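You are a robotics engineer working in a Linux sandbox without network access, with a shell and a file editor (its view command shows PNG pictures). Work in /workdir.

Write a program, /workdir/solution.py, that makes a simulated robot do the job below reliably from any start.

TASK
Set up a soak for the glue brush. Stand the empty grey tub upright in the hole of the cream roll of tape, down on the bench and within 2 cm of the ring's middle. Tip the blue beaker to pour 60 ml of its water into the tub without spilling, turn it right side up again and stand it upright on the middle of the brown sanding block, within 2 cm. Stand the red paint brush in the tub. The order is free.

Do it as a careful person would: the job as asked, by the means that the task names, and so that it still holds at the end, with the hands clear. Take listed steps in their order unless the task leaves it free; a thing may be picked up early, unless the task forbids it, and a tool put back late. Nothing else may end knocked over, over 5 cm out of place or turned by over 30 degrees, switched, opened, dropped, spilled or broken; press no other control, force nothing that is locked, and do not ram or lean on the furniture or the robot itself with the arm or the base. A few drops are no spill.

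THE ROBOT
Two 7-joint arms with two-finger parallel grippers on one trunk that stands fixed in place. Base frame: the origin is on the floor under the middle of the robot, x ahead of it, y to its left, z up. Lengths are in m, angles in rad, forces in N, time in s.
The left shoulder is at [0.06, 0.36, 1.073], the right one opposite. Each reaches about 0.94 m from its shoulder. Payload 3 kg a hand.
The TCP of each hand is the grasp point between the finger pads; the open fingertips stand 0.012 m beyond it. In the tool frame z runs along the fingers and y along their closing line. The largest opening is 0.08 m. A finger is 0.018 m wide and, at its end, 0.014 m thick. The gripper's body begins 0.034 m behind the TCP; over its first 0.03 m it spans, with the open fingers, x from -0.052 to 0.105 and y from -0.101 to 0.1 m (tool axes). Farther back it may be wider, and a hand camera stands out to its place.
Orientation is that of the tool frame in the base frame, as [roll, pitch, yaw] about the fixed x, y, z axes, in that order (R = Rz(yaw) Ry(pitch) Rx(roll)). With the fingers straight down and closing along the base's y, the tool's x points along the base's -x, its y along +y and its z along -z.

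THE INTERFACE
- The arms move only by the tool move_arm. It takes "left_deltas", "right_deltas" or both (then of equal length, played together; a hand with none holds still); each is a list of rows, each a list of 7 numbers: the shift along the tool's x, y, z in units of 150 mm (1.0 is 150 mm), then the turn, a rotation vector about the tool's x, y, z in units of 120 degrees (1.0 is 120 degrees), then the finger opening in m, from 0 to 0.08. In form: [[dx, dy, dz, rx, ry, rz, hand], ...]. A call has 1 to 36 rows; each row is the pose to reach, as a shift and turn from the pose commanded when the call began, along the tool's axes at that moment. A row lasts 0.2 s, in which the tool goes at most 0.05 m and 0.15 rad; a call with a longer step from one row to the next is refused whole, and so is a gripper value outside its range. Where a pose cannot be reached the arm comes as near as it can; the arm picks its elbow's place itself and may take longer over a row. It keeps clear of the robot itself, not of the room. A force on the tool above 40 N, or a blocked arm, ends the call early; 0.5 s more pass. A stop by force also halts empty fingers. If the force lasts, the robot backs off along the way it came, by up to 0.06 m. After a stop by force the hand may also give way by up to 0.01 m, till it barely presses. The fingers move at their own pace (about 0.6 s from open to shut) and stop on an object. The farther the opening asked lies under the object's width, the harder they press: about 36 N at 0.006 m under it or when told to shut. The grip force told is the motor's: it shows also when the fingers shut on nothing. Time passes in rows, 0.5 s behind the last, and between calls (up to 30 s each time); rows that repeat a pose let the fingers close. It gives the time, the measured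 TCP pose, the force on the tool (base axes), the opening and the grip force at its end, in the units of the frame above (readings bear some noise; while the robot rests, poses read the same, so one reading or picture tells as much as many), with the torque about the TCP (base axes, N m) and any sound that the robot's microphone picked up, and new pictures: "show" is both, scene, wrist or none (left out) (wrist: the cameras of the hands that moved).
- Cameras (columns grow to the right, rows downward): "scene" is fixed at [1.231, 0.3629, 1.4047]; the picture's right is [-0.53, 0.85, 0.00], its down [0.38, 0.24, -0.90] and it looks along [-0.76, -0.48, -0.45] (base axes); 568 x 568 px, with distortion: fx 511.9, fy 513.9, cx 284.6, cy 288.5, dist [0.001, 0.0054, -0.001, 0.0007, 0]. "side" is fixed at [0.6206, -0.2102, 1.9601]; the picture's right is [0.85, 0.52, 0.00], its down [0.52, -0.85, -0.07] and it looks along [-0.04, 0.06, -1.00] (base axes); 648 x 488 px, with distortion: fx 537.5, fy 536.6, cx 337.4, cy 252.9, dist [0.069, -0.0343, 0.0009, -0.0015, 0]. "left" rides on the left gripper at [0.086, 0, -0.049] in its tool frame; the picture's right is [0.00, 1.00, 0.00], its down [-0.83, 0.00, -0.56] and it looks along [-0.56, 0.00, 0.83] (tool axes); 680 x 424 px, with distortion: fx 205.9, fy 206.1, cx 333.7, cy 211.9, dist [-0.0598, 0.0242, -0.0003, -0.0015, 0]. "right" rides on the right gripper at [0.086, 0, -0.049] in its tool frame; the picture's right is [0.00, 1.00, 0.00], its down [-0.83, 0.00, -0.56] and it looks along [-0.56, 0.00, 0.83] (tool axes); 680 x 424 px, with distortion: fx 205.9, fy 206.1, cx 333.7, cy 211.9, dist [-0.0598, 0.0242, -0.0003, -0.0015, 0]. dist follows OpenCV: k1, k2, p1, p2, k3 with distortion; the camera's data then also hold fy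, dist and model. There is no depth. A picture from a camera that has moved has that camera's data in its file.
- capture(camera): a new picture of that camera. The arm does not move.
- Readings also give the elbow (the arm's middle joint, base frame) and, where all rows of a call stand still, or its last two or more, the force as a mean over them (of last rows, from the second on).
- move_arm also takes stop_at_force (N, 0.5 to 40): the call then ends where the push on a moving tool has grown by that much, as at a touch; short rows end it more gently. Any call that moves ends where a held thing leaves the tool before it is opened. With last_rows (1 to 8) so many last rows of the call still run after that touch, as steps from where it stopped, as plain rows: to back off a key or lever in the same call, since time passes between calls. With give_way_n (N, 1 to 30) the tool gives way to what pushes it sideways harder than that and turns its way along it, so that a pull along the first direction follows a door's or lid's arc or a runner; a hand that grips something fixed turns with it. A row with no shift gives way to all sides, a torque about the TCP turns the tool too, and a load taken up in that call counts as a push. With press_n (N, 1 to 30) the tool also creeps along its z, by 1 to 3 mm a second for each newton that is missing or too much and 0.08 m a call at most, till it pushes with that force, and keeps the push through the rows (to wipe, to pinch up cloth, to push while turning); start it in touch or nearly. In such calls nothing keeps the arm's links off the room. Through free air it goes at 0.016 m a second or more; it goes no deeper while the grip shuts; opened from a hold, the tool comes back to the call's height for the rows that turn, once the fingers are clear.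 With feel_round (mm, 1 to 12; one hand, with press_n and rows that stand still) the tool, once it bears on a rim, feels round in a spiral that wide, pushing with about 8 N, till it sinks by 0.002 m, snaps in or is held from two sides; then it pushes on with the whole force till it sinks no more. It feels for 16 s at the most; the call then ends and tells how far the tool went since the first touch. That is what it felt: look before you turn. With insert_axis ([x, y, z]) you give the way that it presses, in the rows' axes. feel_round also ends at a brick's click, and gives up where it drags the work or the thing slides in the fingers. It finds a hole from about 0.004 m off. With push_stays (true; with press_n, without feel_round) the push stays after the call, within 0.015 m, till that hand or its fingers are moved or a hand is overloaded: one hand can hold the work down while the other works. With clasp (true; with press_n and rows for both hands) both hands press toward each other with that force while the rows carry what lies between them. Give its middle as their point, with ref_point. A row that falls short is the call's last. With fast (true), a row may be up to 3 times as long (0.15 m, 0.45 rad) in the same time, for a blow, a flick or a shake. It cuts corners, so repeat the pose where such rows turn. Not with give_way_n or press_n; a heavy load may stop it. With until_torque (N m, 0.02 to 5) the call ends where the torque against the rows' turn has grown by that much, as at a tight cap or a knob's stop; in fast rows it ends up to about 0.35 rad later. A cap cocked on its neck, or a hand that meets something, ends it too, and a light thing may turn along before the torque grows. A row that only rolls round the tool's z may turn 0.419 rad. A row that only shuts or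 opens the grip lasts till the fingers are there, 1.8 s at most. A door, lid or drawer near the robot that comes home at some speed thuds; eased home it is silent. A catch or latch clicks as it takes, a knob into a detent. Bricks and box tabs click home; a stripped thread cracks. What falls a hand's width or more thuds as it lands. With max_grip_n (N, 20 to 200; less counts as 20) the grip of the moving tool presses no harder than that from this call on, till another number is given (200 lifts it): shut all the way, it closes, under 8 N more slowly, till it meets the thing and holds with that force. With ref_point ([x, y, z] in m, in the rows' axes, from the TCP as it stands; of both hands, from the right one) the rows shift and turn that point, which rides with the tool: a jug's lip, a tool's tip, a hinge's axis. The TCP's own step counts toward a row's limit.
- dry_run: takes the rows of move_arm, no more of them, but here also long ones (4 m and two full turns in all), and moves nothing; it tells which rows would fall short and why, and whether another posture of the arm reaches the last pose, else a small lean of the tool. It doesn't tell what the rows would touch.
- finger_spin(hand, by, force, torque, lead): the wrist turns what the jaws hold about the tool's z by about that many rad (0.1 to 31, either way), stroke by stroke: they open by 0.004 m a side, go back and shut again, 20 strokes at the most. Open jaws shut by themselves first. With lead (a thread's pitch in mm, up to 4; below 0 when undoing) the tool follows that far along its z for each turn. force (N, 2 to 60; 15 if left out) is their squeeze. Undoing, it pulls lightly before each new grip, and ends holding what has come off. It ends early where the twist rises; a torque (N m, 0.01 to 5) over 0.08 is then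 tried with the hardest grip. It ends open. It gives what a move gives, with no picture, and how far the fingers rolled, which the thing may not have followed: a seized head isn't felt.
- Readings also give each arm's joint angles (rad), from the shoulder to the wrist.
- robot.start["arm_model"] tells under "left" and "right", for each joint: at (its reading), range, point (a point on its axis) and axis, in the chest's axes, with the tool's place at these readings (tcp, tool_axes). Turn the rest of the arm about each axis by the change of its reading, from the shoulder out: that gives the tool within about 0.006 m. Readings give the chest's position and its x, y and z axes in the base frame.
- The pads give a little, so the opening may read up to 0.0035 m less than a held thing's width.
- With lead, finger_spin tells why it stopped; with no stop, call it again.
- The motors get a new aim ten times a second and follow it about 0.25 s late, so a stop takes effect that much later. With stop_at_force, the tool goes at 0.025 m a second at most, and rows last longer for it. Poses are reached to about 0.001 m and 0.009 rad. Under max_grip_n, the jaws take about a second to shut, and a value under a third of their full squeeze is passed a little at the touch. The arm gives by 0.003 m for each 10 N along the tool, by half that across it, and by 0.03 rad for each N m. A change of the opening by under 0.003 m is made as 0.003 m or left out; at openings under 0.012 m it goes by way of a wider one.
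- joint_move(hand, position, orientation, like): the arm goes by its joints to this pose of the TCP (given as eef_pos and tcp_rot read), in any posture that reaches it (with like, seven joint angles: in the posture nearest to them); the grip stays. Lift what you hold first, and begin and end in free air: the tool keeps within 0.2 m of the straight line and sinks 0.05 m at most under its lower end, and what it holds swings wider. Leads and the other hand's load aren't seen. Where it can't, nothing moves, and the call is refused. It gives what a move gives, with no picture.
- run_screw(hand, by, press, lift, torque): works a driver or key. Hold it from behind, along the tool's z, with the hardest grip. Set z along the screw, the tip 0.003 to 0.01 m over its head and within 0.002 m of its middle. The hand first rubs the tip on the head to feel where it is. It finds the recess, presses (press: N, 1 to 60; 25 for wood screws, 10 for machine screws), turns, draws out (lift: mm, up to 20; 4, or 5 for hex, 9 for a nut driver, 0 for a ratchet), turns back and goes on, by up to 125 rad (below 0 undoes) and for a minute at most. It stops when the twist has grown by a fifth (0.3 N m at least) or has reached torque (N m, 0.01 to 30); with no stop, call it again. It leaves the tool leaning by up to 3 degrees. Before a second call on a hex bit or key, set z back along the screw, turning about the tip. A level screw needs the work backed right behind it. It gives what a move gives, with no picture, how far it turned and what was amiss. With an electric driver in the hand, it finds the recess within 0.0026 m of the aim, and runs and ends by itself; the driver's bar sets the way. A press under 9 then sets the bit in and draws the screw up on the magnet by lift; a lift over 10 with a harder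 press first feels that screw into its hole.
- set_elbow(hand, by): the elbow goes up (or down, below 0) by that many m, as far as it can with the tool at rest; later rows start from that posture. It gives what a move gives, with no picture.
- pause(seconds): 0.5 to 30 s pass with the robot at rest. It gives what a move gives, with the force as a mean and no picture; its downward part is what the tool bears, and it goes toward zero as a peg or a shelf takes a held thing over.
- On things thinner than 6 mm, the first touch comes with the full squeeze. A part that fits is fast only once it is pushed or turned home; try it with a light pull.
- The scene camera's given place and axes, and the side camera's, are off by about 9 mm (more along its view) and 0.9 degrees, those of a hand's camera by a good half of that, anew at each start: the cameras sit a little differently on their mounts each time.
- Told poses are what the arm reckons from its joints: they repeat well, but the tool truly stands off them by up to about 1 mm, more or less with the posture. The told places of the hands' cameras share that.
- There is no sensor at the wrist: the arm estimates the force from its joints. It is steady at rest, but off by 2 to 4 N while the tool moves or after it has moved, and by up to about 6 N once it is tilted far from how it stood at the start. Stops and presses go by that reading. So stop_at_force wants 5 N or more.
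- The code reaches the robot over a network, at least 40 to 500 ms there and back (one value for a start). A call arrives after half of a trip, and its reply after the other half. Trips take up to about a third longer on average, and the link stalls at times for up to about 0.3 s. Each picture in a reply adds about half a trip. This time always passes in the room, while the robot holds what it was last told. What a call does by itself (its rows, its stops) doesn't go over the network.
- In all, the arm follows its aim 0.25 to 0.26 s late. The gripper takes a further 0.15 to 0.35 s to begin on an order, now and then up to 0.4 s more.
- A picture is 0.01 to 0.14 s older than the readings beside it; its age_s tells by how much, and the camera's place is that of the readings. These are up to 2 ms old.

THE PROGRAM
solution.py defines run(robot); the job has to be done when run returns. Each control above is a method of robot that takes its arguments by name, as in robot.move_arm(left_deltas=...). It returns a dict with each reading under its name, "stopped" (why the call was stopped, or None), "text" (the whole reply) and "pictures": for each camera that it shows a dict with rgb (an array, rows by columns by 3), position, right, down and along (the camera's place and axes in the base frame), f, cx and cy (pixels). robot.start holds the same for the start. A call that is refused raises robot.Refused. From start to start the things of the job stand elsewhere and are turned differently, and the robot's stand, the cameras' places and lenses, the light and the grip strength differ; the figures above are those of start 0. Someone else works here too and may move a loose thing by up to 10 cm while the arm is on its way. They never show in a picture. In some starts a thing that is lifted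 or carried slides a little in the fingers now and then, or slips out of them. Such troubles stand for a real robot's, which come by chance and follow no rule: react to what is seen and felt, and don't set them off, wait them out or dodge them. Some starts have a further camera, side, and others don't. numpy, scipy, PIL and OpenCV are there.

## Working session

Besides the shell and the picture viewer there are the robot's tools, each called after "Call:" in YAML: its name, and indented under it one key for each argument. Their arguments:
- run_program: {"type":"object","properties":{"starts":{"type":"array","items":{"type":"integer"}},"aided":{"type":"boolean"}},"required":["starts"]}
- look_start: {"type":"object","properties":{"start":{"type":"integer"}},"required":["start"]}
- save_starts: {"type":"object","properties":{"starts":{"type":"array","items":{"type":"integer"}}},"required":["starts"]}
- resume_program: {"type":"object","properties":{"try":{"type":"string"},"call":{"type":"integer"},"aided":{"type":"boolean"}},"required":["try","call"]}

Start 0 reads:
t: 0.0
left_eef_pos: [0.5083, 0.0819, 1.2318]
left_tcp_rot: [3.141, 0.0, 3.14]
left_ft_force: [0.0, 0.0, 0.0]
left_moment: [0.0, 0.0, 0.0]
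left_opening: 0.08
left_gripper_force: 0.0
left_joint angles: [0.457, -0.106, 0.093, 1.778, 0.01, 1.468, 0.546]
left_elbow: [0.1001, 0.3319, 1.396]
right_eef_pos: [0.5139, -0.3981, 1.1808]
right_tcp_rot: [-3.142, 0.0, -3.142]
right_ft_force: [0.0, 0.0, 0.0]
right_moment: [0.0, 0.0, 0.0]
right_opening: 0.08
right_gripper_force: 0.1
right_joint angles: [-0.063, -0.332, -0.017, 2.142, -0.005, 1.332, -0.079]
right_elbow: [0.035, -0.36, 1.3991]
chest position: [-0.0, 0.0, 1.073]
chest axes: [[1.0, 0.0, 0.0], [0.0, 1.0, 0.0], [0.0, 0.0, 1.0]]
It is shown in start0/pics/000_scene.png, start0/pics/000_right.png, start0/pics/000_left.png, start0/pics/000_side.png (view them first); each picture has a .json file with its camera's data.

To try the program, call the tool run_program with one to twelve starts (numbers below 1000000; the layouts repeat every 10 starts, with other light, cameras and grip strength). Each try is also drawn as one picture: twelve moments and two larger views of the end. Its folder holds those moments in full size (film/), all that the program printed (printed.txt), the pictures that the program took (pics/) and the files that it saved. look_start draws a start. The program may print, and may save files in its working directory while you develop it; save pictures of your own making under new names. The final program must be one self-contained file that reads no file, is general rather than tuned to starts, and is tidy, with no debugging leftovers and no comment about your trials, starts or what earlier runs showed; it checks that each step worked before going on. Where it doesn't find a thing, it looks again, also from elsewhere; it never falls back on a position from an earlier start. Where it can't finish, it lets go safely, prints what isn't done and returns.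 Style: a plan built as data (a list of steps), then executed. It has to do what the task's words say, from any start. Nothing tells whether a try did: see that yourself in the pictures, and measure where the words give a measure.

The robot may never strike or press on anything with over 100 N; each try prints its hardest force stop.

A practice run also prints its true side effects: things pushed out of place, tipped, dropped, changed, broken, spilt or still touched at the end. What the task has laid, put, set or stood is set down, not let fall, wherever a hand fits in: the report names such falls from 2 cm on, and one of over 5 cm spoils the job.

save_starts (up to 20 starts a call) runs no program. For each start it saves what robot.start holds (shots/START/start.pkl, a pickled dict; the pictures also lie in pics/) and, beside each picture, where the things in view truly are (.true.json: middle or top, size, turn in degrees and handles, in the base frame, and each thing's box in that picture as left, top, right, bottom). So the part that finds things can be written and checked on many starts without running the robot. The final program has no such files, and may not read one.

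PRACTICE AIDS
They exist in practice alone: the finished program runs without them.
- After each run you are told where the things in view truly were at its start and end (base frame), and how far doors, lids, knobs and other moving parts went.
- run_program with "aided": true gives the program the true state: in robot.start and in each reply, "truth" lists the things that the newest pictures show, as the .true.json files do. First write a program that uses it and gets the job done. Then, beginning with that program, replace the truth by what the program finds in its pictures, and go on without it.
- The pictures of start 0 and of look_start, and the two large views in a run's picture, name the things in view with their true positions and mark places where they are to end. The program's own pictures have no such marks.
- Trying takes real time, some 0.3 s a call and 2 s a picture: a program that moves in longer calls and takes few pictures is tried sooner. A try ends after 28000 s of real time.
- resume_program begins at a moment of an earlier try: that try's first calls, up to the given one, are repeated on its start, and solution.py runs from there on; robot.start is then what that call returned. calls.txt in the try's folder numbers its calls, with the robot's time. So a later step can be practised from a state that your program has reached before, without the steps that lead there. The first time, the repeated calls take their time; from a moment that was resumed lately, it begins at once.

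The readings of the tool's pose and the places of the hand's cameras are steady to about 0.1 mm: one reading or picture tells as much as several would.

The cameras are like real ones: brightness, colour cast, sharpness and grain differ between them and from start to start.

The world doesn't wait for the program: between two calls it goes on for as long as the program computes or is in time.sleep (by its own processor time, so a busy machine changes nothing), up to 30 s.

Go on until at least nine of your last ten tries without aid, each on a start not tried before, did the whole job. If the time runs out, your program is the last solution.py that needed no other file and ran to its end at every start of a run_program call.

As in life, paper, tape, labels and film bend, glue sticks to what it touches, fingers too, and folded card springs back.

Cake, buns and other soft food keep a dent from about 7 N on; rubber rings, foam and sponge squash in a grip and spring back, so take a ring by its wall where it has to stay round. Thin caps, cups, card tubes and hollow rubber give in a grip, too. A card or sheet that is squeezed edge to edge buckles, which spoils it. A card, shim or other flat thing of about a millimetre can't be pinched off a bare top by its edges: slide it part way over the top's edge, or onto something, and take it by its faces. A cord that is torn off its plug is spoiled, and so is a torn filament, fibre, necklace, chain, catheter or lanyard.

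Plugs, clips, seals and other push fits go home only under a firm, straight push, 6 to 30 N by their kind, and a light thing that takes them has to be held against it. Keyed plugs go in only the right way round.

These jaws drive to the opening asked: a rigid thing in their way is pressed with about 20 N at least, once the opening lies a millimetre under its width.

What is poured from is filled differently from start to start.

```bash
cd /workdir; ls -laR . | head -50; cat start0/pics/*.json; nproc; free -g; python3 -V; pip list 2>/dev/null
```

```text
.:
total 16
drwxr-xr-x  4 agent agent 4096 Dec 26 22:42 .
drwxr-xr-x 22 root  root  4096 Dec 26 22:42 ..
drwxr-xr-x  2 agent agent 4096 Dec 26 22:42 pics
drwxr-xr-x  3 agent agent 4096 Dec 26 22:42 start0

./pics:
total 8
drwxr-xr-x 2 agent agent 4096 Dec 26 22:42 .
drwxr-xr-x 4 agent agent 4096 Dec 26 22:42 ..

./start0:
total 12
drwxr-xr-x 3 agent agent 4096 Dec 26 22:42 .
drwxr-xr-x 4 agent agent 4096 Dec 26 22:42 ..
drwxr-xr-x 2 agent agent 4096 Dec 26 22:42 pics

./start0/pics:
total 1796
drwxr-xr-x 2 agent agent   4096 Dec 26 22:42 .
drwxr-xr-x 3 agent agent   4096 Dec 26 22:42 ..
-rw-r--r-- 1 agent agent    275 Jan  1  1970 000_left.json
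-rw-r--r-- 1 agent agent 383232 Jan  1  1970 000_left.png
-rw-r--r-- 1 agent agent    276 Jan  1  1970 000_right.json
-rw-r--r-- 1 agent agent 434414 Jan  1  1970 000_right.png
-rw-r--r-- 1 agent agent    272 Jan  1  1970 000_scene.json
-rw-r--r-- 1 agent agent 530726 Jan  1  1970 000_scene.png
-rw-r--r-- 1 agent agent    275 Jan  1  1970 000_side.json
-rw-r--r-- 1 agent agent 456670 Jan  1  1970 000_side.png
{"position": [0.4222, 0.0829, 1.2816], "right": [0.0012, 1.0, 0.0002], "down": [0.8273, -0.001, 0.5619], "along": [0.5619, -0.0004, -0.8273], "f": 205.9, "cx": 333.7, "cy": 211.9, "fy": 206.1, "dist": [-0.0598, 0.0242, -0.0003, -0.0015, 0], "model": "radial", "age_s": 0.022}{"position": [0.4284, -0.3984, 1.229], "right": [-0.0003, 1.0, 0.0007], "down": [0.8276, -0.0002, 0.5614], "along": [0.5614, 0.0007, -0.8276], "f": 205.9, "cx": 333.7, "cy": 211.9, "fy": 206.1, "dist": [-0.0598, 0.0242, -0.0003, -0.0015, 0], "model": "radial", "age_s": 0.033}{"position": [1.231, 0.3629, 1.4047], "right": [-0.5324, 0.8465, 0.0], "down": [0.3768, 0.2369, -0.8955], "along": [-0.758, -0.4767, -0.4451], "f": 511.9, "cx": 284.6, "cy": 288.5, "fy": 513.9, "dist": [0.001, 0.0054, -0.001, 0.0007, 0], "model": "radial", "age_s": 0.045}{"position": [0.6206, -0.2102, 1.9601], "right": [0.8545, 0.5194, 0.0], "down": [0.518, -0.8523, -0.0727], "along": [-0.0377, 0.0621, -0.9974], "f": 537.5, "cx": 337.4, "cy": 252.9, "fy": 536.6, "dist": [0.069, -0.0343, 0.0009, -0.0015, 0], "model": "radial", "age_s": 0.095}2
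               total        used        free      shared  buff/cache   available
Mem:               3           0           3           0           0           3
Swap:              0           0           0
Python 3.13.15
```

View /workdir/start0/pics/000_scene.png

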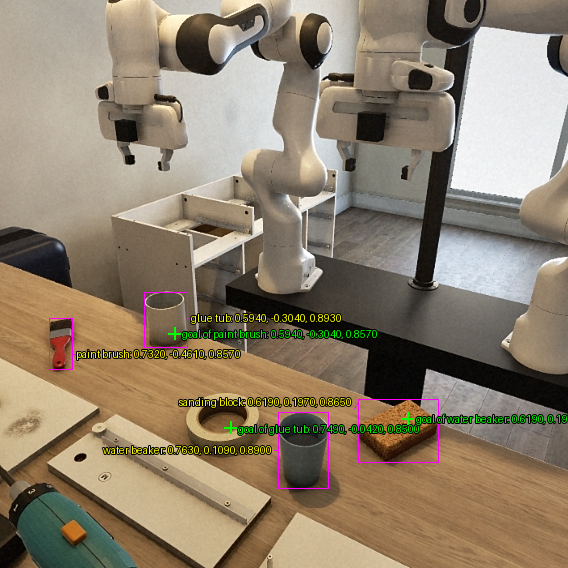

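View /workdir/start0/pics/000_side.png

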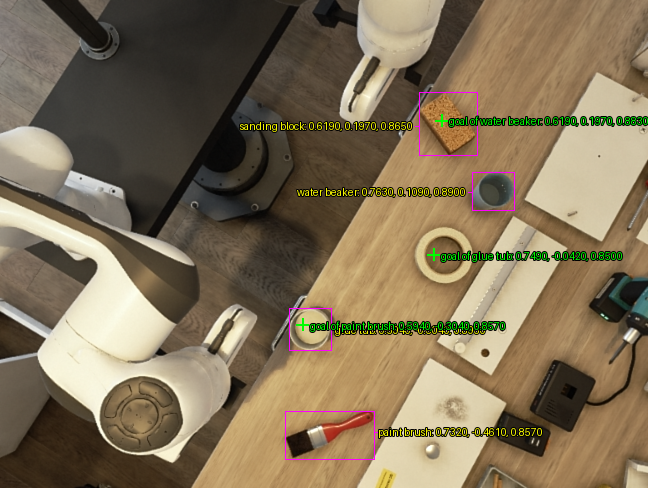

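View /workdir/start0/pics/000_left.png

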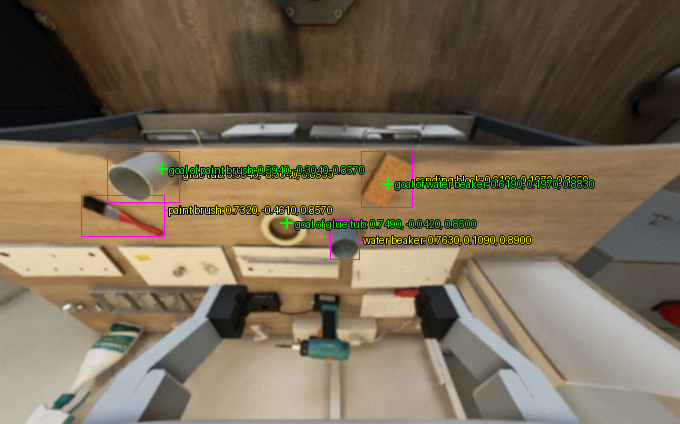

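View /workdir/start0/pics/000_right.png

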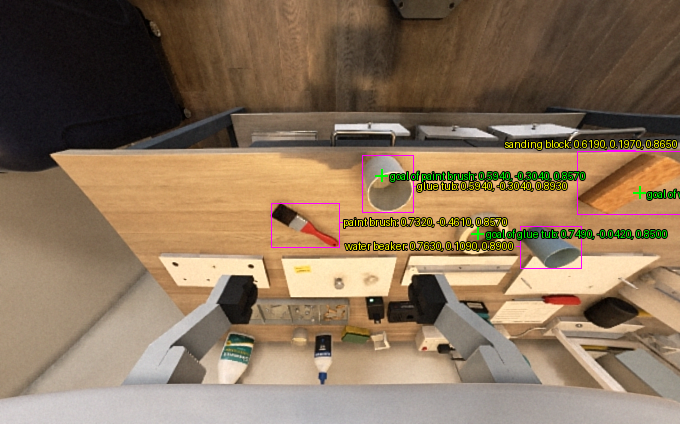

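Call:
save_starts:
  starts: [0,1,2,3,4,5,6,7,8,9,10,11,12,13,14,15,16,17,18,19]

```text
shots/0: start.pkl, pics/000_scene.true.json, pics/000_right.true.json, pics/000_left.true.json, pics/000_side.true.json
shots/1: start.pkl, pics/000_scene.true.json, pics/000_right.true.json, pics/000_left.true.json, pics/000_side.true.json
shots/2: start.pkl, pics/000_scene.true.json, pics/000_right.true.json, pics/000_left.true.json, pics/000_side.true.json
shots/3: start.pkl, pics/000_scene.true.json, pics/000_right.true.json, pics/000_left.true.json, pics/000_side.true.json
shots/4: start.pkl, pics/000_scene.true.json, pics/000_right.true.json, pics/000_left.true.json, pics/000_side.true.json
shots/5: start.pkl, pics/000_scene.true.json, pics/000_right.true.json, pics/000_left.true.json, pics/000_side.true.json
shots/6: start.pkl, pics/000_scene.true.json, pics/000_right.true.json, pics/000_left.true.json, pics/000_side.true.json
shots/7: start.pkl, pics/000_scene.true.json, pics/000_right.true.json, pics/000_left.true.json, pics/000_side.true.json
shots/8: start.pkl, pics/000_scene.true.json, pics/000_right.true.json, pics/000_left.true.json, pics/000_side.true.json
shots/9: start.pkl, pics/000_scene.true.json, pics/000_right.true.json, pics/000_left.true.json, pics/000_side.true.json
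shots/10: start.pkl, pics/000_scene.true.json, pics/000_right.true.json, pics/000_left.true.json, pics/000_side.true.json
shots/11: start.pkl, pics/000_scene.true.json, pics/000_right.true.json, pics/000_left.true.json, pics/000_side.true.json
shots/12: start.pkl, pics/000_scene.true.json, pics/000_right.true.json, pics/000_left.true.json, pics/000_side.true.json
shots/13: start.pkl, pics/000_scene.true.json, pics/000_right.true.json, pics/000_left.true.json, pics/000_side.true.json
shots/14: start.pkl, pics/000_scene.true.json, pics/000_right.true.json, pics/000_left.true.json, pics/000_side.true.json
shots/15: start.pkl, pics/000_scene.true.json, pics/000_right.true.json, pics/000_left.true.json, pics/000_side.true.json
shots/16: start.pkl, pics/000_scene.true.json, pics/000_right.true.json, pics/000_left.true.json, pics/000_side.true.json
shots/17: start.pkl, pics/000_scene.true.json, pics/000_right.true.json, pics/000_left.true.json, pics/000_side.true.json
shots/18: start.pkl, pics/000_scene.true.json, pics/000_right.true.json, pics/000_left.true.json, pics/000_side.true.json
shots/19: start.pkl, pics/000_scene.true.json, pics/000_right.true.json, pics/000_left.true.json, pics/000_side.true.json
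```

```bash
cd /workdir; ls -la shots/0 shots/0/pics; cat shots/0/pics/000_scene.true.json; echo; python3 -c "
import pickle, numpy as np, scipy, cv2
print(np.__version__, scipy.__version__, cv2.__version__)
s=pickle.load(open('shots/0/start.pkl','rb'))
for k,v in s.items():
    if k=='pictures':
        for c,p in v.items():
            print(c,{a:(b.shape if a=='rgb' else b) for a,b in p.items()})
    else: print(k,':',v)
"
```

```text
shots/0:
total 3580
drwxr-xr-x  3 agent agent    4096 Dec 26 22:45 .
drwxr-xr-x 22 agent agent    4096 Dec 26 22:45 ..
drwxr-xr-x  2 agent agent    4096 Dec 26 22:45 pics
-rw-r--r--  1 agent agent 3651897 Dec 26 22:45 start.pkl

shots/0/pics:
total 1848
drwxr-xr-x 2 agent agent   4096 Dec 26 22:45 .
drwxr-xr-x 3 agent agent   4096 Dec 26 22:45 ..
-rw-r--r-- 1 agent agent    275 Jan  1  1970 000_left.json
-rw-r--r-- 1 agent agent 394593 Jan  1  1970 000_left.png
-rw-r--r-- 1 agent agent    842 Jan  1  1970 000_left.true.json
-rw-r--r-- 1 agent agent    276 Jan  1  1970 000_right.json
-rw-r--r-- 1 agent agent 450104 Jan  1  1970 000_right.png
-rw-r--r-- 1 agent agent    843 Jan  1  1970 000_right.true.json
-rw-r--r-- 1 agent agent    272 Jan  1  1970 000_scene.json
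-rw-r--r-- 1 agent agent 541032 Jan  1  1970 000_scene.png
-rw-r--r-- 1 agent agent    841 Jan  1  1970 000_scene.true.json
-rw-r--r-- 1 agent agent    275 Jan  1  1970 000_side.json
-rw-r--r-- 1 agent agent 455768 Jan  1  1970 000_side.png
-rw-r--r-- 1 agent agent    842 Jan  1  1970 000_side.true.json
{"time_s": 0.0, "things": [{"name": "glue tub", "centre": [0.594, -0.304, 0.893], "size": [0.076, 0.075, 0.085], "yaw": 177.0, "tilt": 0, "foot_top_z": [0.85, 0.935], "box": [144, 292, 187, 347]}, {"name": "workbench top", "top": [0.952, -0.05, 0.85], "size": [0.77, 1.77], "yaw": -180.0}, {"name": "water beaker", "centre": [0.763, 0.109, 0.89], "size": [0.068, 0.066, 0.08], "yaw": -119.0, "tilt": 0, "foot_top_z": [0.85, 0.93], "box": [278, 412, 328, 488]}, {"name": "sanding block", "centre": [0.619, 0.197, 0.865], "size": [0.11, 0.062, 0.03], "yaw": 156.0, "tilt": 0, "foot_top_z": [0.85, 0.88], "box": [358, 399, 438, 462]}, {"name": "paint brush", "centre": [0.732, -0.461, 0.857], "size": [0.176, 0.041, 0.013], "yaw": -128.0, "tilt": 0, "foot_top_z": [0.85, 0.863], "handles": [[0.764, -0.421, 0.856]], "box": [49, 318, 72, 369]}]}
2.3.5 1.16.1 4.12.0
stopped : None
text : t: 0.0
left_eef_pos: [0.5083, 0.0819, 1.2318]
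left_tcp_rot: [3.141, 0.0, 3.14]
left_ft_force: [0.0, 0.0, 0.0]
left_moment: [0.0, 0.0, 0.0]
left_opening: 0.08
left_gripper_force: 0.0
left_joint angles: [0.457, -0.106, 0.093, 1.778, 0.01, 1.468, 0.546]
left_elbow: [0.1001, 0.3319, 1.396]
right_eef_pos: [0.5139, -0.3981, 1.1808]
right_tcp_rot: [-3.142, 0.0, -3.142]
right_ft_force: [0.0, 0.0, 0.0]
right_moment: [0.0, 0.0, 0.0]
right_opening: 0.08
right_gripper_force: 0.1
right_joint angles: [-0.063, -0.332, -0.017, 2.142, -0.005, 1.332, -0.079]
right_elbow: [0.035, -0.36, 1.3991]
chest position: [-0.0, 0.0, 1.073]
chest axes: [[1.0, 0.0, 0.0], [0.0, 1.0, 0.0], [0.0, 0.0, 1.0]]
t : 0.0
left_eef_pos : [0.5083, 0.0819, 1.2318]
left_tcp_rot : [3.141, 0.0, 3.14]
left_ft_force : [0.0, 0.0, 0.0]
left_moment : [0.0, 0.0, 0.0]
left_opening : 0.08
left_gripper_force : 0.0
left_joint angles : [0.457, -0.106, 0.093, 1.778, 0.01, 1.468, 0.546]
left_elbow : [0.1001, 0.3319, 1.396]
right_eef_pos : [0.5139, -0.3981, 1.1808]
right_tcp_rot : [-3.142, 0.0, -3.142]
right_ft_force : [0.0, 0.0, 0.0]
right_moment : [0.0, 0.0, 0.0]
right_opening : 0.08
right_gripper_force : 0.1
right_joint angles : [-0.063, -0.332, -0.017, 2.142, -0.005, 1.332, -0.079]
right_elbow : [0.035, -0.36, 1.3991]
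chest position : [-0.0, 0.0, 1.073]
chest axes : [[1.0, 0.0, 0.0], [0.0, 1.0, 0.0], [0.0, 0.0, 1.0]]
scene {'position': array([1.231 , 0.3629, 1.4047]), 'right': array([-0.5324,  0.8465,  0.    ]), 'down': array([ 0.3768,  0.2369, -0.8955]), 'along': array([-0.758 , -0.4767, -0.4451]), 'f': 511.9, 'cx': 284.6, 'cy': 288.5, 'fy': 513.9, 'dist': array([ 0.001 ,  0.0054, -0.001 ,  0.0007,  0.    ]), 'model': 'radial', 'age_s': 0.045, 'rgb': (568, 568, 3)}
right {'position': array([ 0.4284, -0.3984,  1.229 ]), 'right': array([-3.e-04,  1.e+00,  7.e-04]), 'down': array([ 8.276e-01, -2.000e-04,  5.614e-01]), 'along': array([ 5.614e-01,  7.000e-04, -8.276e-01]), 'f': 205.9, 'cx': 333.7, 'cy': 211.9, 'fy': 206.1, 'dist': array([-0.0598,  0.0242, -0.0003, -0.0015,  0.    ]), 'model': 'radial', 'age_s': 0.033, 'rgb': (424, 680, 3)}
left {'position': array([0.4222, 0.0829, 1.2816]), 'right': array([1.2e-03, 1.0e+00, 2.0e-04]), 'down': array([ 0.8273, -0.001 ,  0.5619]), 'along': array([ 5.619e-01, -4.000e-04, -8.273e-01]), 'f': 205.9, 'cx': 333.7, 'cy': 211.9, 'fy': 206.1, 'dist': array([-0.0598,  0.0242, -0.0003, -0.0015,  0.    ]), 'model': 'radial', 'age_s': 0.022, 'rgb': (424, 680, 3)}
side {'position': array([ 0.6206, -0.2102,  1.9601]), 'right': array([0.8545, 0.5194, 0.    ]), 'down': array([ 0.518 , -0.8523, -0.0727]), 'along': array([-0.0377,  0.0621, -0.9974]), 'f': 537.5, 'cx': 337.4, 'cy': 252.9, 'fy': 536.6, 'dist': array([ 0.069 , -0.0343,  0.0009, -0.0015,  0.    ]), 'model': 'radial', 'age_s': 0.095, 'rgb': (488, 648, 3)}
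arm_model : {'left': {'at': [0.45745, -0.10559, 0.09198, 1.77814, 0.00995, 1.468, 0.54699], 'range': [[-2.86234, 2.86234], [-1.72788, 1.72788], [-2.86234, 2.86234], [0.10472, 3.03687], [-2.86234, 2.86234], [-0.57596, 3.12414], [-3.64774, 2.07694]], 'point': [[0.06, 0.36, 0.0], [0.06, 0.36, 0.0], [0.0301, 0.3747, 0.3142], [0.1001, 0.3318, 0.3229], [0.4329, 0.1278, 0.3658], [0.4329, 0.1278, 0.3658], [0.5081, 0.0819, 0.2588]], 'axis': [[0.0, 0.0, -1.0], [0.4416, 0.8972, 0.0], [0.0946, -0.0466, -0.9944], [0.5218, 0.853, 0.0097], [-0.8491, 0.5182, 0.1021], [0.5209, 0.8536, -0.0002], [-0.0004, 0.0005, 1.0]], 'slides': [False, False, False, False, False, False, False], 'tcp': [0.5081, 0.0818, 0.1588], 'tool_axes': [[-1.0, 0.001, -0.0004], [0.001, 1.0, -0.0005], [0.0004, -0.0005, -1.0]]}, 'right': {'at': [-0.06353, -0.33231, -0.01728, 2.14239, -0.00576, 1.33169, -0.07906], 'range': [[-2.86234, 2.86234], [-1.72788, 1.72788], [-2.86234, 2.86234], [0.10472, 3.03687], [-2.86234, 2.86234], [-0.57596, 3.12414], [-3.64774, 2.07694]], 'point': [[0.06, -0.36, 0.0], [0.06, -0.36, 0.0], [-0.0429, -0.3534, 0.2987], [0.0348, -0.3598, 0.3256], [0.4262, -0.3911, 0.3148], [0.4262, -0.3911, 0.3148], [0.5139, -0.398, 0.2078]], 'axis': [[0.0, 0.0, 1.0], [0.0635, 0.998, 0.0], [-0.3256, 0.0207, 0.9453], [0.0798, 0.9968, 0.0056], [0.9685, -0.0762, -0.237], [0.0784, 0.9969, 0.0], [-0.0001, 0.0, -1.0]], 'slides': [False, False, False, False, False, False, False], 'tcp': [0.5139, -0.398, 0.1078], 'tool_axes': [[-1.0, -0.0005, 0.0001], [-0.0005, 1.0, 0.0], [-0.0001, 0.0, -1.0]]}}
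```

```bash
cd /workdir; python3 -c "
import pickle, json, glob, numpy as np
for i in range(20):
    s=pickle.load(open(f'shots/{i}/start.pkl','rb'))
    th={}
    for f in glob.glob(f'shots/{i}/pics/*.true.json'):
        for t in json.load(open(f))['things']: th[t['name']]=t
    print('==',i,list(s['pictures']), s['left_eef_pos'],s['right_eef_pos'], s['chest position'], s['left_tcp_rot'], s['right_tcp_rot'])
    for n in sorted(th):
        t=th[n]; print('   ',n,{k:v for k,v in t.items() if k not in('name','box')})
"
```

```text
== 0 ['scene', 'right', 'left', 'side'] [0.5083, 0.0819, 1.2318] [0.5139, -0.3981, 1.1808] [-0.0, 0.0, 1.073] [3.141, 0.0, 3.14] [-3.142, 0.0, -3.142]
    glue tub {'centre': [0.594, -0.304, 0.893], 'size': [0.076, 0.075, 0.085], 'yaw': 177.0, 'tilt': 0, 'foot_top_z': [0.85, 0.935]}
    paint brush {'centre': [0.732, -0.461, 0.857], 'size': [0.176, 0.041, 0.013], 'yaw': -128.0, 'tilt': 0, 'foot_top_z': [0.85, 0.863], 'handles': [[0.764, -0.421, 0.856]]}
    sanding block {'centre': [0.619, 0.197, 0.865], 'size': [0.11, 0.062, 0.03], 'yaw': 156.0, 'tilt': 0, 'foot_top_z': [0.85, 0.88]}
    water beaker {'centre': [0.763, 0.109, 0.89], 'size': [0.068, 0.066, 0.08], 'yaw': -119.0, 'tilt': 0, 'foot_top_z': [0.85, 0.93]}
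    workbench top {'top': [0.952, -0.05, 0.85], 'size': [0.77, 1.77], 'yaw': -180.0}
== 1 ['scene', 'right', 'left', 'side'] [0.6416, 0.2134, 1.1738] [0.6037, -0.3047, 1.2321] [0.0001, -0.0001, 1.073] [3.142, 0.0, -3.141] [3.142, 0.0, -3.142]
    bolted drawer front {'centre': [0.917, 0.345, 0.856], 'size': [0.304, 0.174, 0.012], 'yaw': -89.0, 'tilt': 0, 'foot_top_z': [0.85, 0.862]}
    cam bolt {'centre': [0.924, 0.21, 0.874], 'size': [0.006, 0.006, 0.043], 'yaw': -89.0, 'tilt': 0, 'foot_top_z': [0.852, 0.895]}
    drawer runner {'centre': [0.871, 0.0, 0.867], 'size': [0.296, 0.02, 0.01], 'yaw': -91.0, 'tilt': 0, 'foot_top_z': [0.862, 0.873]}
    glue tub {'centre': [0.752, -0.197, 0.893], 'size': [0.076, 0.075, 0.085], 'yaw': 58.0, 'tilt': 0, 'foot_top_z': [0.85, 0.935]}
    masking tape {'centre': [0.678, 0.038, 0.862], 'size': [0.112, 0.112, 0.025], 'yaw': -180.0, 'tilt': 0, 'foot_top_z': [0.85, 0.875]}
    paint brush {'centre': [0.711, -0.558, 0.857], 'size': [0.176, 0.041, 0.013], 'yaw': 106.0, 'tilt': 0, 'foot_top_z': [0.85, 0.863], 'handles': [[0.726, -0.607, 0.856]]}
    sanding block {'centre': [0.741, 0.338, 0.865], 'size': [0.11, 0.062, 0.03], 'yaw': -36.0, 'tilt': 0, 'foot_top_z': [0.85, 0.88]}
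    water beaker {'centre': [0.596, 0.187, 0.89], 'size': [0.068, 0.066, 0.08], 'yaw': 160.0, 'tilt': 0, 'foot_top_z': [0.85, 0.93]}
    workbench top {'top': [0.952, 0.0, 0.85], 'size': [0.77, 1.77], 'yaw': -180.0}
== 2 ['scene', 'right', 'left', 'side'] [0.5458, 0.1374, 1.2699] [0.4901, -0.2145, 1.2368] [-0.0, 0.0, 1.0731] [3.141, 0.0, 3.14] [3.14, -0.002, 3.138]
    glue tub {'centre': [0.72, -0.164, 0.893], 'size': [0.076, 0.075, 0.085], 'yaw': 66.0, 'tilt': 0, 'foot_top_z': [0.85, 0.935]}
    masking tape {'centre': [0.663, -0.015, 0.862], 'size': [0.112, 0.112, 0.025], 'yaw': 180.0, 'tilt': 0, 'foot_top_z': [0.85, 0.875]}
    paint brush {'centre': [0.683, -0.342, 0.857], 'size': [0.176, 0.041, 0.013], 'yaw': -176.0, 'tilt': 0, 'foot_top_z': [0.85, 0.863], 'handles': [[0.734, -0.338, 0.856]]}
    sanding block {'centre': [0.753, 0.368, 0.865], 'size': [0.11, 0.062, 0.03], 'yaw': 165.0, 'tilt': 0, 'foot_top_z': [0.85, 0.88]}
    water beaker {'centre': [0.721, 0.095, 0.89], 'size': [0.068, 0.066, 0.08], 'yaw': 94.0, 'tilt': 0, 'foot_top_z': [0.85, 0.93]}
    workbench top {'top': [1.002, 0.0, 0.85], 'size': [0.77, 1.77], 'yaw': 180.0}
== 3 ['scene', 'right', 'left', 'side'] [0.5735, 0.1156, 1.2651] [0.5502, -0.3858, 1.2534] [0.0, -0.0003, 1.0731] [-3.142, 0.0, 3.142] [-3.142, 0.002, 3.142]
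    glue tub {'centre': [0.685, -0.196, 0.893], 'size': [0.076, 0.075, 0.085], 'yaw': -149.0, 'tilt': 0, 'foot_top_z': [0.85, 0.935]}
    masking tape {'centre': [0.687, 0.105, 0.862], 'size': [0.112, 0.112, 0.025], 'yaw': -180.0, 'tilt': 0, 'foot_top_z': [0.85, 0.875]}
    paint brush {'centre': [0.599, -0.568, 0.857], 'size': [0.176, 0.041, 0.013], 'yaw': 47.0, 'tilt': 0, 'foot_top_z': [0.85, 0.863], 'handles': [[0.564, -0.606, 0.856]]}
    sanding block {'centre': [0.618, 0.279, 0.865], 'size': [0.11, 0.062, 0.03], 'yaw': 110.0, 'tilt': 0, 'foot_top_z': [0.85, 0.88]}
    water beaker {'centre': [0.581, 0.157, 0.89], 'size': [0.068, 0.066, 0.08], 'yaw': 87.0, 'tilt': 0, 'foot_top_z': [0.85, 0.93]}
    workbench top {'top': [0.902, -0.05, 0.85], 'size': [0.77, 1.77], 'yaw': -180.0}
== 4 ['scene', 'right', 'left', 'side'] [0.4901, 0.1621, 1.2558] [0.5192, -0.3424, 1.2523] [0.0001, -0.0, 1.0731] [-3.141, 0.0, -3.142] [3.141, 0.0, 3.141]
    glue tub {'centre': [0.694, -0.231, 0.893], 'size': [0.076, 0.075, 0.085], 'yaw': 87.0, 'tilt': 0, 'foot_top_z': [0.85, 0.935]}
    masking tape {'centre': [0.553, 0.117, 0.862], 'size': [0.112, 0.112, 0.025], 'yaw': 180.0, 'tilt': 0, 'foot_top_z': [0.85, 0.875]}
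    paint brush {'centre': [0.638, -0.538, 0.857], 'size': [0.176, 0.041, 0.013], 'yaw': 94.0, 'tilt': 0, 'foot_top_z': [0.85, 0.863], 'handles': [[0.642, -0.589, 0.856]]}
    sanding block {'centre': [0.596, 0.343, 0.865], 'size': [0.11, 0.062, 0.03], 'yaw': -20.0, 'tilt': 0, 'foot_top_z': [0.85, 0.88]}
    water beaker {'centre': [0.69, 0.104, 0.89], 'size': [0.068, 0.066, 0.08], 'yaw': 179.0, 'tilt': 0, 'foot_top_z': [0.85, 0.93]}
    workbench top {'top': [0.902, 0.0, 0.85], 'size': [0.77, 1.77], 'yaw': -180.0}
== 5 ['scene', 'right', 'left', 'side'] [0.4621, 0.1474, 1.2676] [0.485, -0.3378, 1.2109] [-0.0, -0.0, 1.0729] [3.141, 0.0, 3.14] [-3.141, 0.0, -3.141]
    glue tub {'centre': [0.765, -0.289, 0.893], 'size': [0.076, 0.075, 0.085], 'yaw': -102.0, 'tilt': 0, 'foot_top_z': [0.85, 0.935]}
    paint brush {'centre': [0.712, -0.454, 0.857], 'size': [0.176, 0.041, 0.013], 'yaw': 177.0, 'tilt': 0, 'foot_top_z': [0.85, 0.863], 'handles': [[0.763, -0.457, 0.856]]}
    sanding block {'centre': [0.796, 0.331, 0.865], 'size': [0.11, 0.062, 0.03], 'yaw': 75.0, 'tilt': 0, 'foot_top_z': [0.85, 0.88]}
    water beaker {'centre': [0.681, 0.081, 0.89], 'size': [0.068, 0.066, 0.08], 'yaw': 123.0, 'tilt': 0, 'foot_top_z': [0.85, 0.93]}
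    workbench top {'top': [1.002, -0.05, 0.85], 'size': [0.77, 1.77], 'yaw': 180.0}
== 6 ['scene', 'right', 'left', 'side'] [0.6346, 0.1864, 1.1915] [0.4615, -0.3557, 1.1999] [0.0001, -0.0001, 1.0731] [-3.142, 0.0, 3.141] [3.141, -0.002, 3.141]
    bolted drawer front {'centre': [0.867, 0.345, 0.856], 'size': [0.304, 0.174, 0.012], 'yaw': -89.0, 'tilt': 0, 'foot_top_z': [0.85, 0.862]}
    cam bolt {'centre': [0.874, 0.21, 0.874], 'size': [0.006, 0.006, 0.043], 'yaw': -89.0, 'tilt': 0, 'foot_top_z': [0.852, 0.895]}
    clutch collar {'centre': [1.022, 0.05, 1.018], 'moves': 'turns', 'axis': [0.14, 0.99, 0.0], 'pivot': [1.023, 0.053, 1.018], 'now': 315.0, 'shut_open': [0.0, 315.0]}
    direction switch {'centre': [1.033, 0.124, 1.044], 'moves': 'slides', 'axis': [0.14, 0.99, 0.0], 'now': 0.0, 'shut_open': [0.0, 0.012]}
    drawer runner {'centre': [0.821, 0.0, 0.867], 'size': [0.296, 0.02, 0.01], 'yaw': -91.0, 'tilt': 0, 'foot_top_z': [0.862, 0.873]}
    glue tub {'centre': [0.586, -0.205, 0.893], 'size': [0.076, 0.075, 0.085], 'yaw': 20.0, 'tilt': 0, 'foot_top_z': [0.85, 0.935]}
    paint brush {'centre': [0.549, -0.455, 0.857], 'size': [0.176, 0.041, 0.013], 'yaw': -123.0, 'tilt': 0, 'foot_top_z': [0.85, 0.863], 'handles': [[0.577, -0.412, 0.856]]}
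    runner side panel {'centre': [0.84, 0.0, 0.856], 'size': [0.3, 0.125, 0.012], 'yaw': -91.0, 'tilt': 0, 'foot_top_z': [0.85, 0.862]}
    sanding block {'centre': [0.653, 0.35, 0.865], 'size': [0.11, 0.062, 0.03], 'yaw': -56.0, 'tilt': 0, 'foot_top_z': [0.85, 0.88]}
    water beaker {'centre': [0.718, 0.094, 0.89], 'size': [0.068, 0.066, 0.08], 'yaw': -173.0, 'tilt': 0, 'foot_top_z': [0.85, 0.93]}
    workbench top {'top': [0.902, 0.0, 0.85], 'size': [0.77, 1.77], 'yaw': -180.0}
== 7 ['scene', 'right', 'left', 'side'] [0.6488, 0.2576, 1.1999] [0.54, -0.3122, 1.2529] [-0.0, 0.0001, 1.0731] [3.141, -0.002, -3.138] [3.141, 0.0, -3.141]
    bolted drawer front {'centre': [0.867, 0.345, 0.856], 'size': [0.304, 0.174, 0.012], 'yaw': -89.0, 'tilt': 0, 'foot_top_z': [0.85, 0.862]}
    cam bolt {'centre': [0.874, 0.21, 0.874], 'size': [0.006, 0.006, 0.043], 'yaw': -89.0, 'tilt': 0, 'foot_top_z': [0.852, 0.895]}
    direction switch {'centre': [1.033, 0.124, 1.044], 'moves': 'slides', 'axis': [0.14, 0.99, 0.0], 'now': 0.0, 'shut_open': [0.0, 0.012]}
    glue tub {'centre': [0.63, -0.183, 0.893], 'size': [0.076, 0.075, 0.085], 'yaw': -88.0, 'tilt': 0, 'foot_top_z': [0.85, 0.935]}
    paint brush {'centre': [0.609, -0.356, 0.857], 'size': [0.176, 0.041, 0.013], 'yaw': 102.0, 'tilt': 0, 'foot_top_z': [0.85, 0.863], 'handles': [[0.62, -0.406, 0.856]]}
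    right cam lock {'centre': [0.919, 0.553, 1.118], 'moves': 'turns', 'axis': [0.0, 1.0, 0.0], 'pivot': [0.919, 0.559, 1.118], 'now': 0.0, 'shut_open': [0.0, 185.0]}
    sanding block {'centre': [0.567, 0.37, 0.865], 'size': [0.11, 0.062, 0.03], 'yaw': 165.0, 'tilt': 0, 'foot_top_z': [0.85, 0.88]}
    water beaker {'centre': [0.542, 0.224, 0.89], 'size': [0.068, 0.066, 0.08], 'yaw': -121.0, 'tilt': 0, 'foot_top_z': [0.85, 0.93]}
    workbench top {'top': [0.902, 0.0, 0.85], 'size': [0.77, 1.77], 'yaw': -180.0}
== 8 ['scene', 'right', 'left', 'side'] [0.5669, 0.145, 1.2499] [0.6393, -0.2597, 1.2042] [-0.0001, 0.0, 1.073] [-3.142, 0.0, 3.14] [-3.141, 0.0, -3.142]
    drawer knob {'centre': [0.917, -0.335, 0.871], 'size': [0.03, 0.03, 0.036], 'yaw': -89.0, 'tilt': 0, 'foot_top_z': [0.853, 0.889]}
    glue tub {'centre': [0.742, -0.163, 0.893], 'size': [0.076, 0.075, 0.085], 'yaw': 143.0, 'tilt': 0, 'foot_top_z': [0.85, 0.935]}
    inspection sticker {'centre': [0.873, -0.436, 0.862], 'size': [0.045, 0.028, 0.0], 'yaw': -83.0, 'tilt': 0, 'foot_top_z': [0.862, 0.862]}
    masking tape {'centre': [0.73, -0.015, 0.862], 'size': [0.112, 0.112, 0.025], 'yaw': 180.0, 'tilt': 0, 'foot_top_z': [0.85, 0.875]}
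    paint brush {'centre': [0.72, -0.337, 0.857], 'size': [0.176, 0.041, 0.013], 'yaw': -112.0, 'tilt': 0, 'foot_top_z': [0.85, 0.863], 'handles': [[0.739, -0.289, 0.856]]}
    runner screw {'centre': [0.868, -0.1, 0.86], 'size': [0.008, 0.008, 0.013], 'yaw': -91.0, 'tilt': 0, 'foot_top_z': [0.853, 0.866]}
    sanding block {'centre': [0.655, 0.365, 0.865], 'size': [0.11, 0.062, 0.03], 'yaw': 26.0, 'tilt': 0, 'foot_top_z': [0.85, 0.88]}
    side panel runner roller {'centre': [0.868, -0.136, 0.868], 'moves': 'turns', 'axis': [0.01, 0.0, 1.0], 'pivot': [0.868, -0.136, 0.868], 'now': 0.0, 'shut_open': [0.0, 360.0]}
    water beaker {'centre': [0.752, 0.145, 0.89], 'size': [0.068, 0.066, 0.08], 'yaw': -100.0, 'tilt': 0, 'foot_top_z': [0.85, 0.93]}
    workbench top {'top': [0.952, 0.0, 0.85], 'size': [0.77, 1.77], 'yaw': 180.0}
== 9 ['scene', 'right', 'left', 'side'] [0.6335, 0.2349, 1.2686] [0.5115, -0.2949, 1.2494] [-0.0001, -0.0001, 1.073] [-3.141, 0.0, -3.142] [-3.14, 0.002, -3.141]
    glue tub {'centre': [0.796, -0.156, 0.893], 'size': [0.076, 0.075, 0.085], 'yaw': -160.0, 'tilt': 0, 'foot_top_z': [0.85, 0.935]}
    paint brush {'centre': [0.66, -0.394, 0.857], 'size': [0.176, 0.041, 0.013], 'yaw': 82.0, 'tilt': 0, 'foot_top_z': [0.85, 0.863], 'handles': [[0.653, -0.445, 0.856]]}
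    sanding block {'centre': [0.809, 0.442, 0.865], 'size': [0.11, 0.062, 0.03], 'yaw': 111.0, 'tilt': 0, 'foot_top_z': [0.85, 0.88]}
    water beaker {'centre': [0.74, 0.307, 0.89], 'size': [0.068, 0.066, 0.08], 'yaw': -84.0, 'tilt': 0, 'foot_top_z': [0.85, 0.93]}
    workbench top {'top': [1.002, 0.05, 0.85], 'size': [0.77, 1.77], 'yaw': -180.0}
== 10 ['scene', 'right', 'left', 'side'] [0.4729, 0.1092, 1.256] [0.5303, -0.3533, 1.1848] [-0.0, 0.0001, 1.073] [-3.142, 0.0, -3.14] [-3.141, 0.0, -3.141]
    glue tub {'centre': [0.594, -0.304, 0.893], 'size': [0.076, 0.075, 0.085], 'yaw': 177.0, 'tilt': 0, 'foot_top_z': [0.85, 0.935]}
    paint brush {'centre': [0.732, -0.461, 0.857], 'size': [0.176, 0.041, 0.013], 'yaw': -128.0, 'tilt': 0, 'foot_top_z': [0.85, 0.863], 'handles': [[0.764, -0.421, 0.856]]}
    sanding block {'centre': [0.619, 0.197, 0.865], 'size': [0.11, 0.062, 0.03], 'yaw': 156.0, 'tilt': 0, 'foot_top_z': [0.85, 0.88]}
    water beaker {'centre': [0.763, 0.109, 0.89], 'size': [0.068, 0.066, 0.08], 'yaw': -119.0, 'tilt': 0, 'foot_top_z': [0.85, 0.93]}
    workbench top {'top': [0.952, -0.05, 0.85], 'size': [0.77, 1.77], 'yaw': -180.0}
== 11 ['scene', 'right', 'left', 'side'] [0.461, 0.151, 1.2652] [0.6163, -0.3225, 1.215] [-0.0, -0.0, 1.0728] [3.141, 0.0, -3.141] [-3.141, 0.0, 3.14]
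    glue tub {'centre': [0.752, -0.197, 0.893], 'size': [0.076, 0.075, 0.085], 'yaw': 58.0, 'tilt': 0, 'foot_top_z': [0.85, 0.935]}
    paint brush {'centre': [0.711, -0.558, 0.857], 'size': [0.176, 0.041, 0.013], 'yaw': 106.0, 'tilt': 0, 'foot_top_z': [0.85, 0.863], 'handles': [[0.725, -0.608, 0.856]]}
    sanding block {'centre': [0.741, 0.338, 0.865], 'size': [0.11, 0.062, 0.03], 'yaw': -36.0, 'tilt': 0, 'foot_top_z': [0.85, 0.88]}
    water beaker {'centre': [0.596, 0.187, 0.89], 'size': [0.068, 0.066, 0.08], 'yaw': 160.0, 'tilt': 0, 'foot_top_z': [0.85, 0.93]}
    workbench top {'top': [0.952, 0.0, 0.85], 'size': [0.77, 1.77], 'yaw': 180.0}
== 12 ['scene', 'right', 'left', 'side'] [0.5331, 0.2301, 1.2735] [0.598, -0.298, 1.1899] [0.0, -0.0003, 1.073] [-3.142, 0.0, 3.141] [-3.142, 0.002, -3.141]
    glue tub {'centre': [0.72, -0.164, 0.893], 'size': [0.076, 0.075, 0.085], 'yaw': 66.0, 'tilt': 0, 'foot_top_z': [0.85, 0.935]}
    masking tape {'centre': [0.663, -0.015, 0.862], 'size': [0.112, 0.112, 0.025], 'yaw': 180.0, 'tilt': 0, 'foot_top_z': [0.85, 0.875]}
    paint brush {'centre': [0.683, -0.342, 0.857], 'size': [0.176, 0.041, 0.013], 'yaw': -176.0, 'tilt': 0, 'foot_top_z': [0.85, 0.863], 'handles': [[0.734, -0.338, 0.856]]}
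    sanding block {'centre': [0.753, 0.368, 0.865], 'size': [0.11, 0.062, 0.03], 'yaw': 165.0, 'tilt': 0, 'foot_top_z': [0.85, 0.88]}
    water beaker {'centre': [0.721, 0.095, 0.89], 'size': [0.068, 0.066, 0.08], 'yaw': 94.0, 'tilt': 0, 'foot_top_z': [0.85, 0.93]}
    workbench top {'top': [1.002, 0.0, 0.85], 'size': [0.77, 1.77], 'yaw': 180.0}
== 13 ['scene', 'right', 'left', 'side'] [0.5941, 0.1604, 1.2675] [0.4755, -0.3233, 1.2354] [0.0001, 0.0002, 1.0733] [3.142, 0.0, -3.14] [-3.142, 0.0, -3.141]
    glue tub {'centre': [0.685, -0.196, 0.893], 'size': [0.076, 0.075, 0.085], 'yaw': -149.0, 'tilt': 0, 'foot_top_z': [0.85, 0.935]}
    masking tape {'centre': [0.687, 0.105, 0.862], 'size': [0.112, 0.112, 0.025], 'yaw': -180.0, 'tilt': 0, 'foot_top_z': [0.85, 0.875]}
    paint brush {'centre': [0.599, -0.568, 0.857], 'size': [0.176, 0.041, 0.013], 'yaw': 47.0, 'tilt': 0, 'foot_top_z': [0.85, 0.863], 'handles': [[0.564, -0.606, 0.856]]}
    sanding block {'centre': [0.618, 0.279, 0.865], 'size': [0.11, 0.062, 0.03], 'yaw': 110.0, 'tilt': 0, 'foot_top_z': [0.85, 0.88]}
    water beaker {'centre': [0.581, 0.157, 0.89], 'size': [0.068, 0.066, 0.08], 'yaw': 87.0, 'tilt': 0, 'foot_top_z': [0.85, 0.93]}
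    workbench top {'top': [0.902, -0.05, 0.85], 'size': [0.77, 1.77], 'yaw': -180.0}
== 14 ['scene', 'right', 'left', 'side'] [0.5056, 0.1008, 1.2143] [0.4344, -0.2935, 1.195] [-0.0001, -0.0001, 1.0729] [-3.141, 0.0, 3.142] [3.142, 0.0, -3.141]
    glue tub {'centre': [0.694, -0.231, 0.893], 'size': [0.076, 0.075, 0.085], 'yaw': 87.0, 'tilt': 0, 'foot_top_z': [0.85, 0.935]}
    masking tape {'centre': [0.553, 0.117, 0.862], 'size': [0.112, 0.112, 0.025], 'yaw': 180.0, 'tilt': 0, 'foot_top_z': [0.85, 0.875]}
    paint brush {'centre': [0.638, -0.538, 0.857], 'size': [0.176, 0.041, 0.013], 'yaw': 94.0, 'tilt': 0, 'foot_top_z': [0.85, 0.863], 'handles': [[0.642, -0.589, 0.856]]}
    sanding block {'centre': [0.596, 0.343, 0.865], 'size': [0.11, 0.062, 0.03], 'yaw': -20.0, 'tilt': 0, 'foot_top_z': [0.85, 0.88]}
    water beaker {'centre': [0.69, 0.104, 0.89], 'size': [0.068, 0.066, 0.08], 'yaw': 179.0, 'tilt': 0, 'foot_top_z': [0.85, 0.93]}
    workbench top {'top': [0.902, 0.0, 0.85], 'size': [0.77, 1.77], 'yaw': -180.0}
== 15 ['scene', 'right', 'left', 'side'] [0.6025, 0.1552, 1.2576] [0.555, -0.402, 1.2327] [-0.0001, 0.0002, 1.0729] [-3.141, 0.0, 3.141] [3.141, 0.0, 3.142]
    glue tub {'centre': [0.765, -0.289, 0.893], 'size': [0.076, 0.075, 0.085], 'yaw': -102.0, 'tilt': 0, 'foot_top_z': [0.85, 0.935]}
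    paint brush {'centre': [0.712, -0.454, 0.857], 'size': [0.176, 0.041, 0.013], 'yaw': 177.0, 'tilt': 0, 'foot_top_z': [0.85, 0.863], 'handles': [[0.763, -0.457, 0.856]]}
    sanding block {'centre': [0.796, 0.331, 0.865], 'size': [0.11, 0.062, 0.03], 'yaw': 75.0, 'tilt': 0, 'foot_top_z': [0.85, 0.88]}
    water beaker {'centre': [0.681, 0.081, 0.89], 'size': [0.068, 0.066, 0.08], 'yaw': 123.0, 'tilt': 0, 'foot_top_z': [0.85, 0.93]}
    workbench top {'top': [1.002, -0.05, 0.85], 'size': [0.77, 1.77], 'yaw': -180.0}
== 16 ['scene', 'right', 'left', 'side'] [0.6537, 0.1878, 1.2162] [0.4783, -0.3119, 1.2558] [-0.0, 0.0002, 1.0729] [3.142, 0.0, 3.142] [-3.14, 0.002, -3.14]
    bolted drawer front {'centre': [0.867, 0.345, 0.856], 'size': [0.304, 0.174, 0.012], 'yaw': -89.0, 'tilt': 0, 'foot_top_z': [0.85, 0.862]}
    cam bolt {'centre': [0.874, 0.21, 0.874], 'size': [0.006, 0.006, 0.043], 'yaw': -89.0, 'tilt': 0, 'foot_top_z': [0.852, 0.895]}
    clutch collar {'centre': [1.022, 0.05, 1.018], 'moves': 'turns', 'axis': [0.14, 0.99, 0.0], 'pivot': [1.023, 0.053, 1.018], 'now': 315.0, 'shut_open': [0.0, 315.0]}
    cordless screwdriver {'centre': [1.032, 0.121, 0.967], 'size': [0.122, 0.051, 0.154], 'yaw': -98.0, 'tilt': 180, 'foot_top_z': [0.89, 1.043]}
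    direction switch {'centre': [1.033, 0.124, 1.044], 'moves': 'slides', 'axis': [0.14, 0.99, 0.0], 'now': 0.0, 'shut_open': [0.0, 0.012]}
    drawer runner {'centre': [0.821, 0.0, 0.867], 'size': [0.296, 0.02, 0.01], 'yaw': -91.0, 'tilt': 0, 'foot_top_z': [0.862, 0.873]}
    glue tub {'centre': [0.586, -0.205, 0.893], 'size': [0.076, 0.075, 0.085], 'yaw': 20.0, 'tilt': 0, 'foot_top_z': [0.85, 0.935]}
    paint brush {'centre': [0.549, -0.455, 0.857], 'size': [0.176, 0.041, 0.013], 'yaw': -123.0, 'tilt': 0, 'foot_top_z': [0.85, 0.863], 'handles': [[0.577, -0.412, 0.856]]}
    runner side panel {'centre': [0.84, 0.0, 0.856], 'size': [0.3, 0.125, 0.012], 'yaw': -91.0, 'tilt': 0, 'foot_top_z': [0.85, 0.862]}
    sanding block {'centre': [0.653, 0.35, 0.865], 'size': [0.11, 0.062, 0.03], 'yaw': -56.0, 'tilt': 0, 'foot_top_z': [0.85, 0.88]}
    screwdriver bit {'centre': [1.018, 0.021, 1.018], 'moves': 'turns', 'axis': [-0.14, -0.99, 0.0], 'pivot': [1.032, 0.12, 1.018], 'now': 0.0, 'shut_open': [0.0, 360.0]}
    water beaker {'centre': [0.718, 0.094, 0.89], 'size': [0.068, 0.066, 0.08], 'yaw': -173.0, 'tilt': 0, 'foot_top_z': [0.85, 0.93]}
    workbench top {'top': [0.902, 0.0, 0.85], 'size': [0.77, 1.77], 'yaw': -180.0}
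== 17 ['scene', 'right', 'left', 'side'] [0.6114, 0.1843, 1.2356] [0.5314, -0.3358, 1.2131] [0.0, -0.0001, 1.0732] [3.141, 0.0, 3.141] [3.141, 0.0, 3.142]
    cam bolt {'centre': [0.874, 0.21, 0.874], 'size': [0.006, 0.006, 0.043], 'yaw': -89.0, 'tilt': 0, 'foot_top_z': [0.852, 0.895]}
    glue tub {'centre': [0.63, -0.183, 0.893], 'size': [0.076, 0.075, 0.085], 'yaw': -88.0, 'tilt': 0, 'foot_top_z': [0.85, 0.935]}
    paint brush {'centre': [0.609, -0.356, 0.857], 'size': [0.176, 0.041, 0.013], 'yaw': 102.0, 'tilt': 0, 'foot_top_z': [0.85, 0.863], 'handles': [[0.62, -0.406, 0.856]]}
    runner screw {'centre': [0.822, 0.11, 0.86], 'size': [0.008, 0.008, 0.013], 'yaw': -91.0, 'tilt': 0, 'foot_top_z': [0.853, 0.866]}
    sanding block {'centre': [0.567, 0.37, 0.865], 'size': [0.11, 0.062, 0.03], 'yaw': 165.0, 'tilt': 0, 'foot_top_z': [0.85, 0.88]}
    water beaker {'centre': [0.542, 0.224, 0.89], 'size': [0.068, 0.066, 0.08], 'yaw': -121.0, 'tilt': 0, 'foot_top_z': [0.85, 0.93]}
    workbench top {'top': [0.902, 0.0, 0.85], 'size': [0.77, 1.77], 'yaw': -180.0}
== 18 ['scene', 'right', 'left', 'side'] [0.6441, 0.2689, 1.2229] [0.5479, -0.2683, 1.2653] [-0.0001, -0.0001, 1.0731] [3.141, 0.0, 3.14] [3.142, 0.0, 3.14]
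    glue tub {'centre': [0.742, -0.163, 0.893], 'size': [0.076, 0.075, 0.085], 'yaw': 143.0, 'tilt': 0, 'foot_top_z': [0.85, 0.935]}
    paint brush {'centre': [0.72, -0.337, 0.857], 'size': [0.176, 0.041, 0.013], 'yaw': -112.0, 'tilt': 0, 'foot_top_z': [0.85, 0.863], 'handles': [[0.739, -0.289, 0.856]]}
    right cam lock {'centre': [0.969, 0.553, 1.118], 'moves': 'turns', 'axis': [0.0, 1.0, 0.0], 'pivot': [0.969, 0.558, 1.118], 'now': 0.0, 'shut_open': [0.0, 185.0]}
    sanding block {'centre': [0.655, 0.365, 0.865], 'size': [0.11, 0.062, 0.03], 'yaw': 26.0, 'tilt': 0, 'foot_top_z': [0.85, 0.88]}
    water beaker {'centre': [0.752, 0.145, 0.89], 'size': [0.068, 0.066, 0.08], 'yaw': -100.0, 'tilt': 0, 'foot_top_z': [0.85, 0.93]}
    workbench top {'top': [0.952, 0.0, 0.85], 'size': [0.77, 1.77], 'yaw': 180.0}
== 19 ['scene', 'right', 'left', 'side'] [0.6099, 0.2589, 1.2565] [0.6473, -0.2594, 1.2107] [0.0002, -0.0001, 1.073] [-3.142, 0.0, 3.14] [-3.141, 0.0, 3.142]
    glue tub {'centre': [0.796, -0.156, 0.893], 'size': [0.076, 0.075, 0.085], 'yaw': -160.0, 'tilt': 0, 'foot_top_z': [0.85, 0.935]}
    masking tape {'centre': [0.7, -0.02, 0.862], 'size': [0.112, 0.112, 0.025], 'yaw': 180.0, 'tilt': 0, 'foot_top_z': [0.85, 0.875]}
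    paint brush {'centre': [0.66, -0.394, 0.857], 'size': [0.176, 0.041, 0.013], 'yaw': 82.0, 'tilt': 0, 'foot_top_z': [0.85, 0.863], 'handles': [[0.653, -0.445, 0.856]]}
    sanding block {'centre': [0.809, 0.442, 0.865], 'size': [0.11, 0.062, 0.03], 'yaw': 111.0, 'tilt': 0, 'foot_top_z': [0.85, 0.88]}
    water beaker {'centre': [0.74, 0.307, 0.89], 'size': [0.068, 0.066, 0.08], 'yaw': -84.0, 'tilt': 0, 'foot_top_z': [0.85, 0.93]}
    workbench top {'top': [1.002, 0.05, 0.85], 'size': [0.77, 1.77], 'yaw': 180.0}
```

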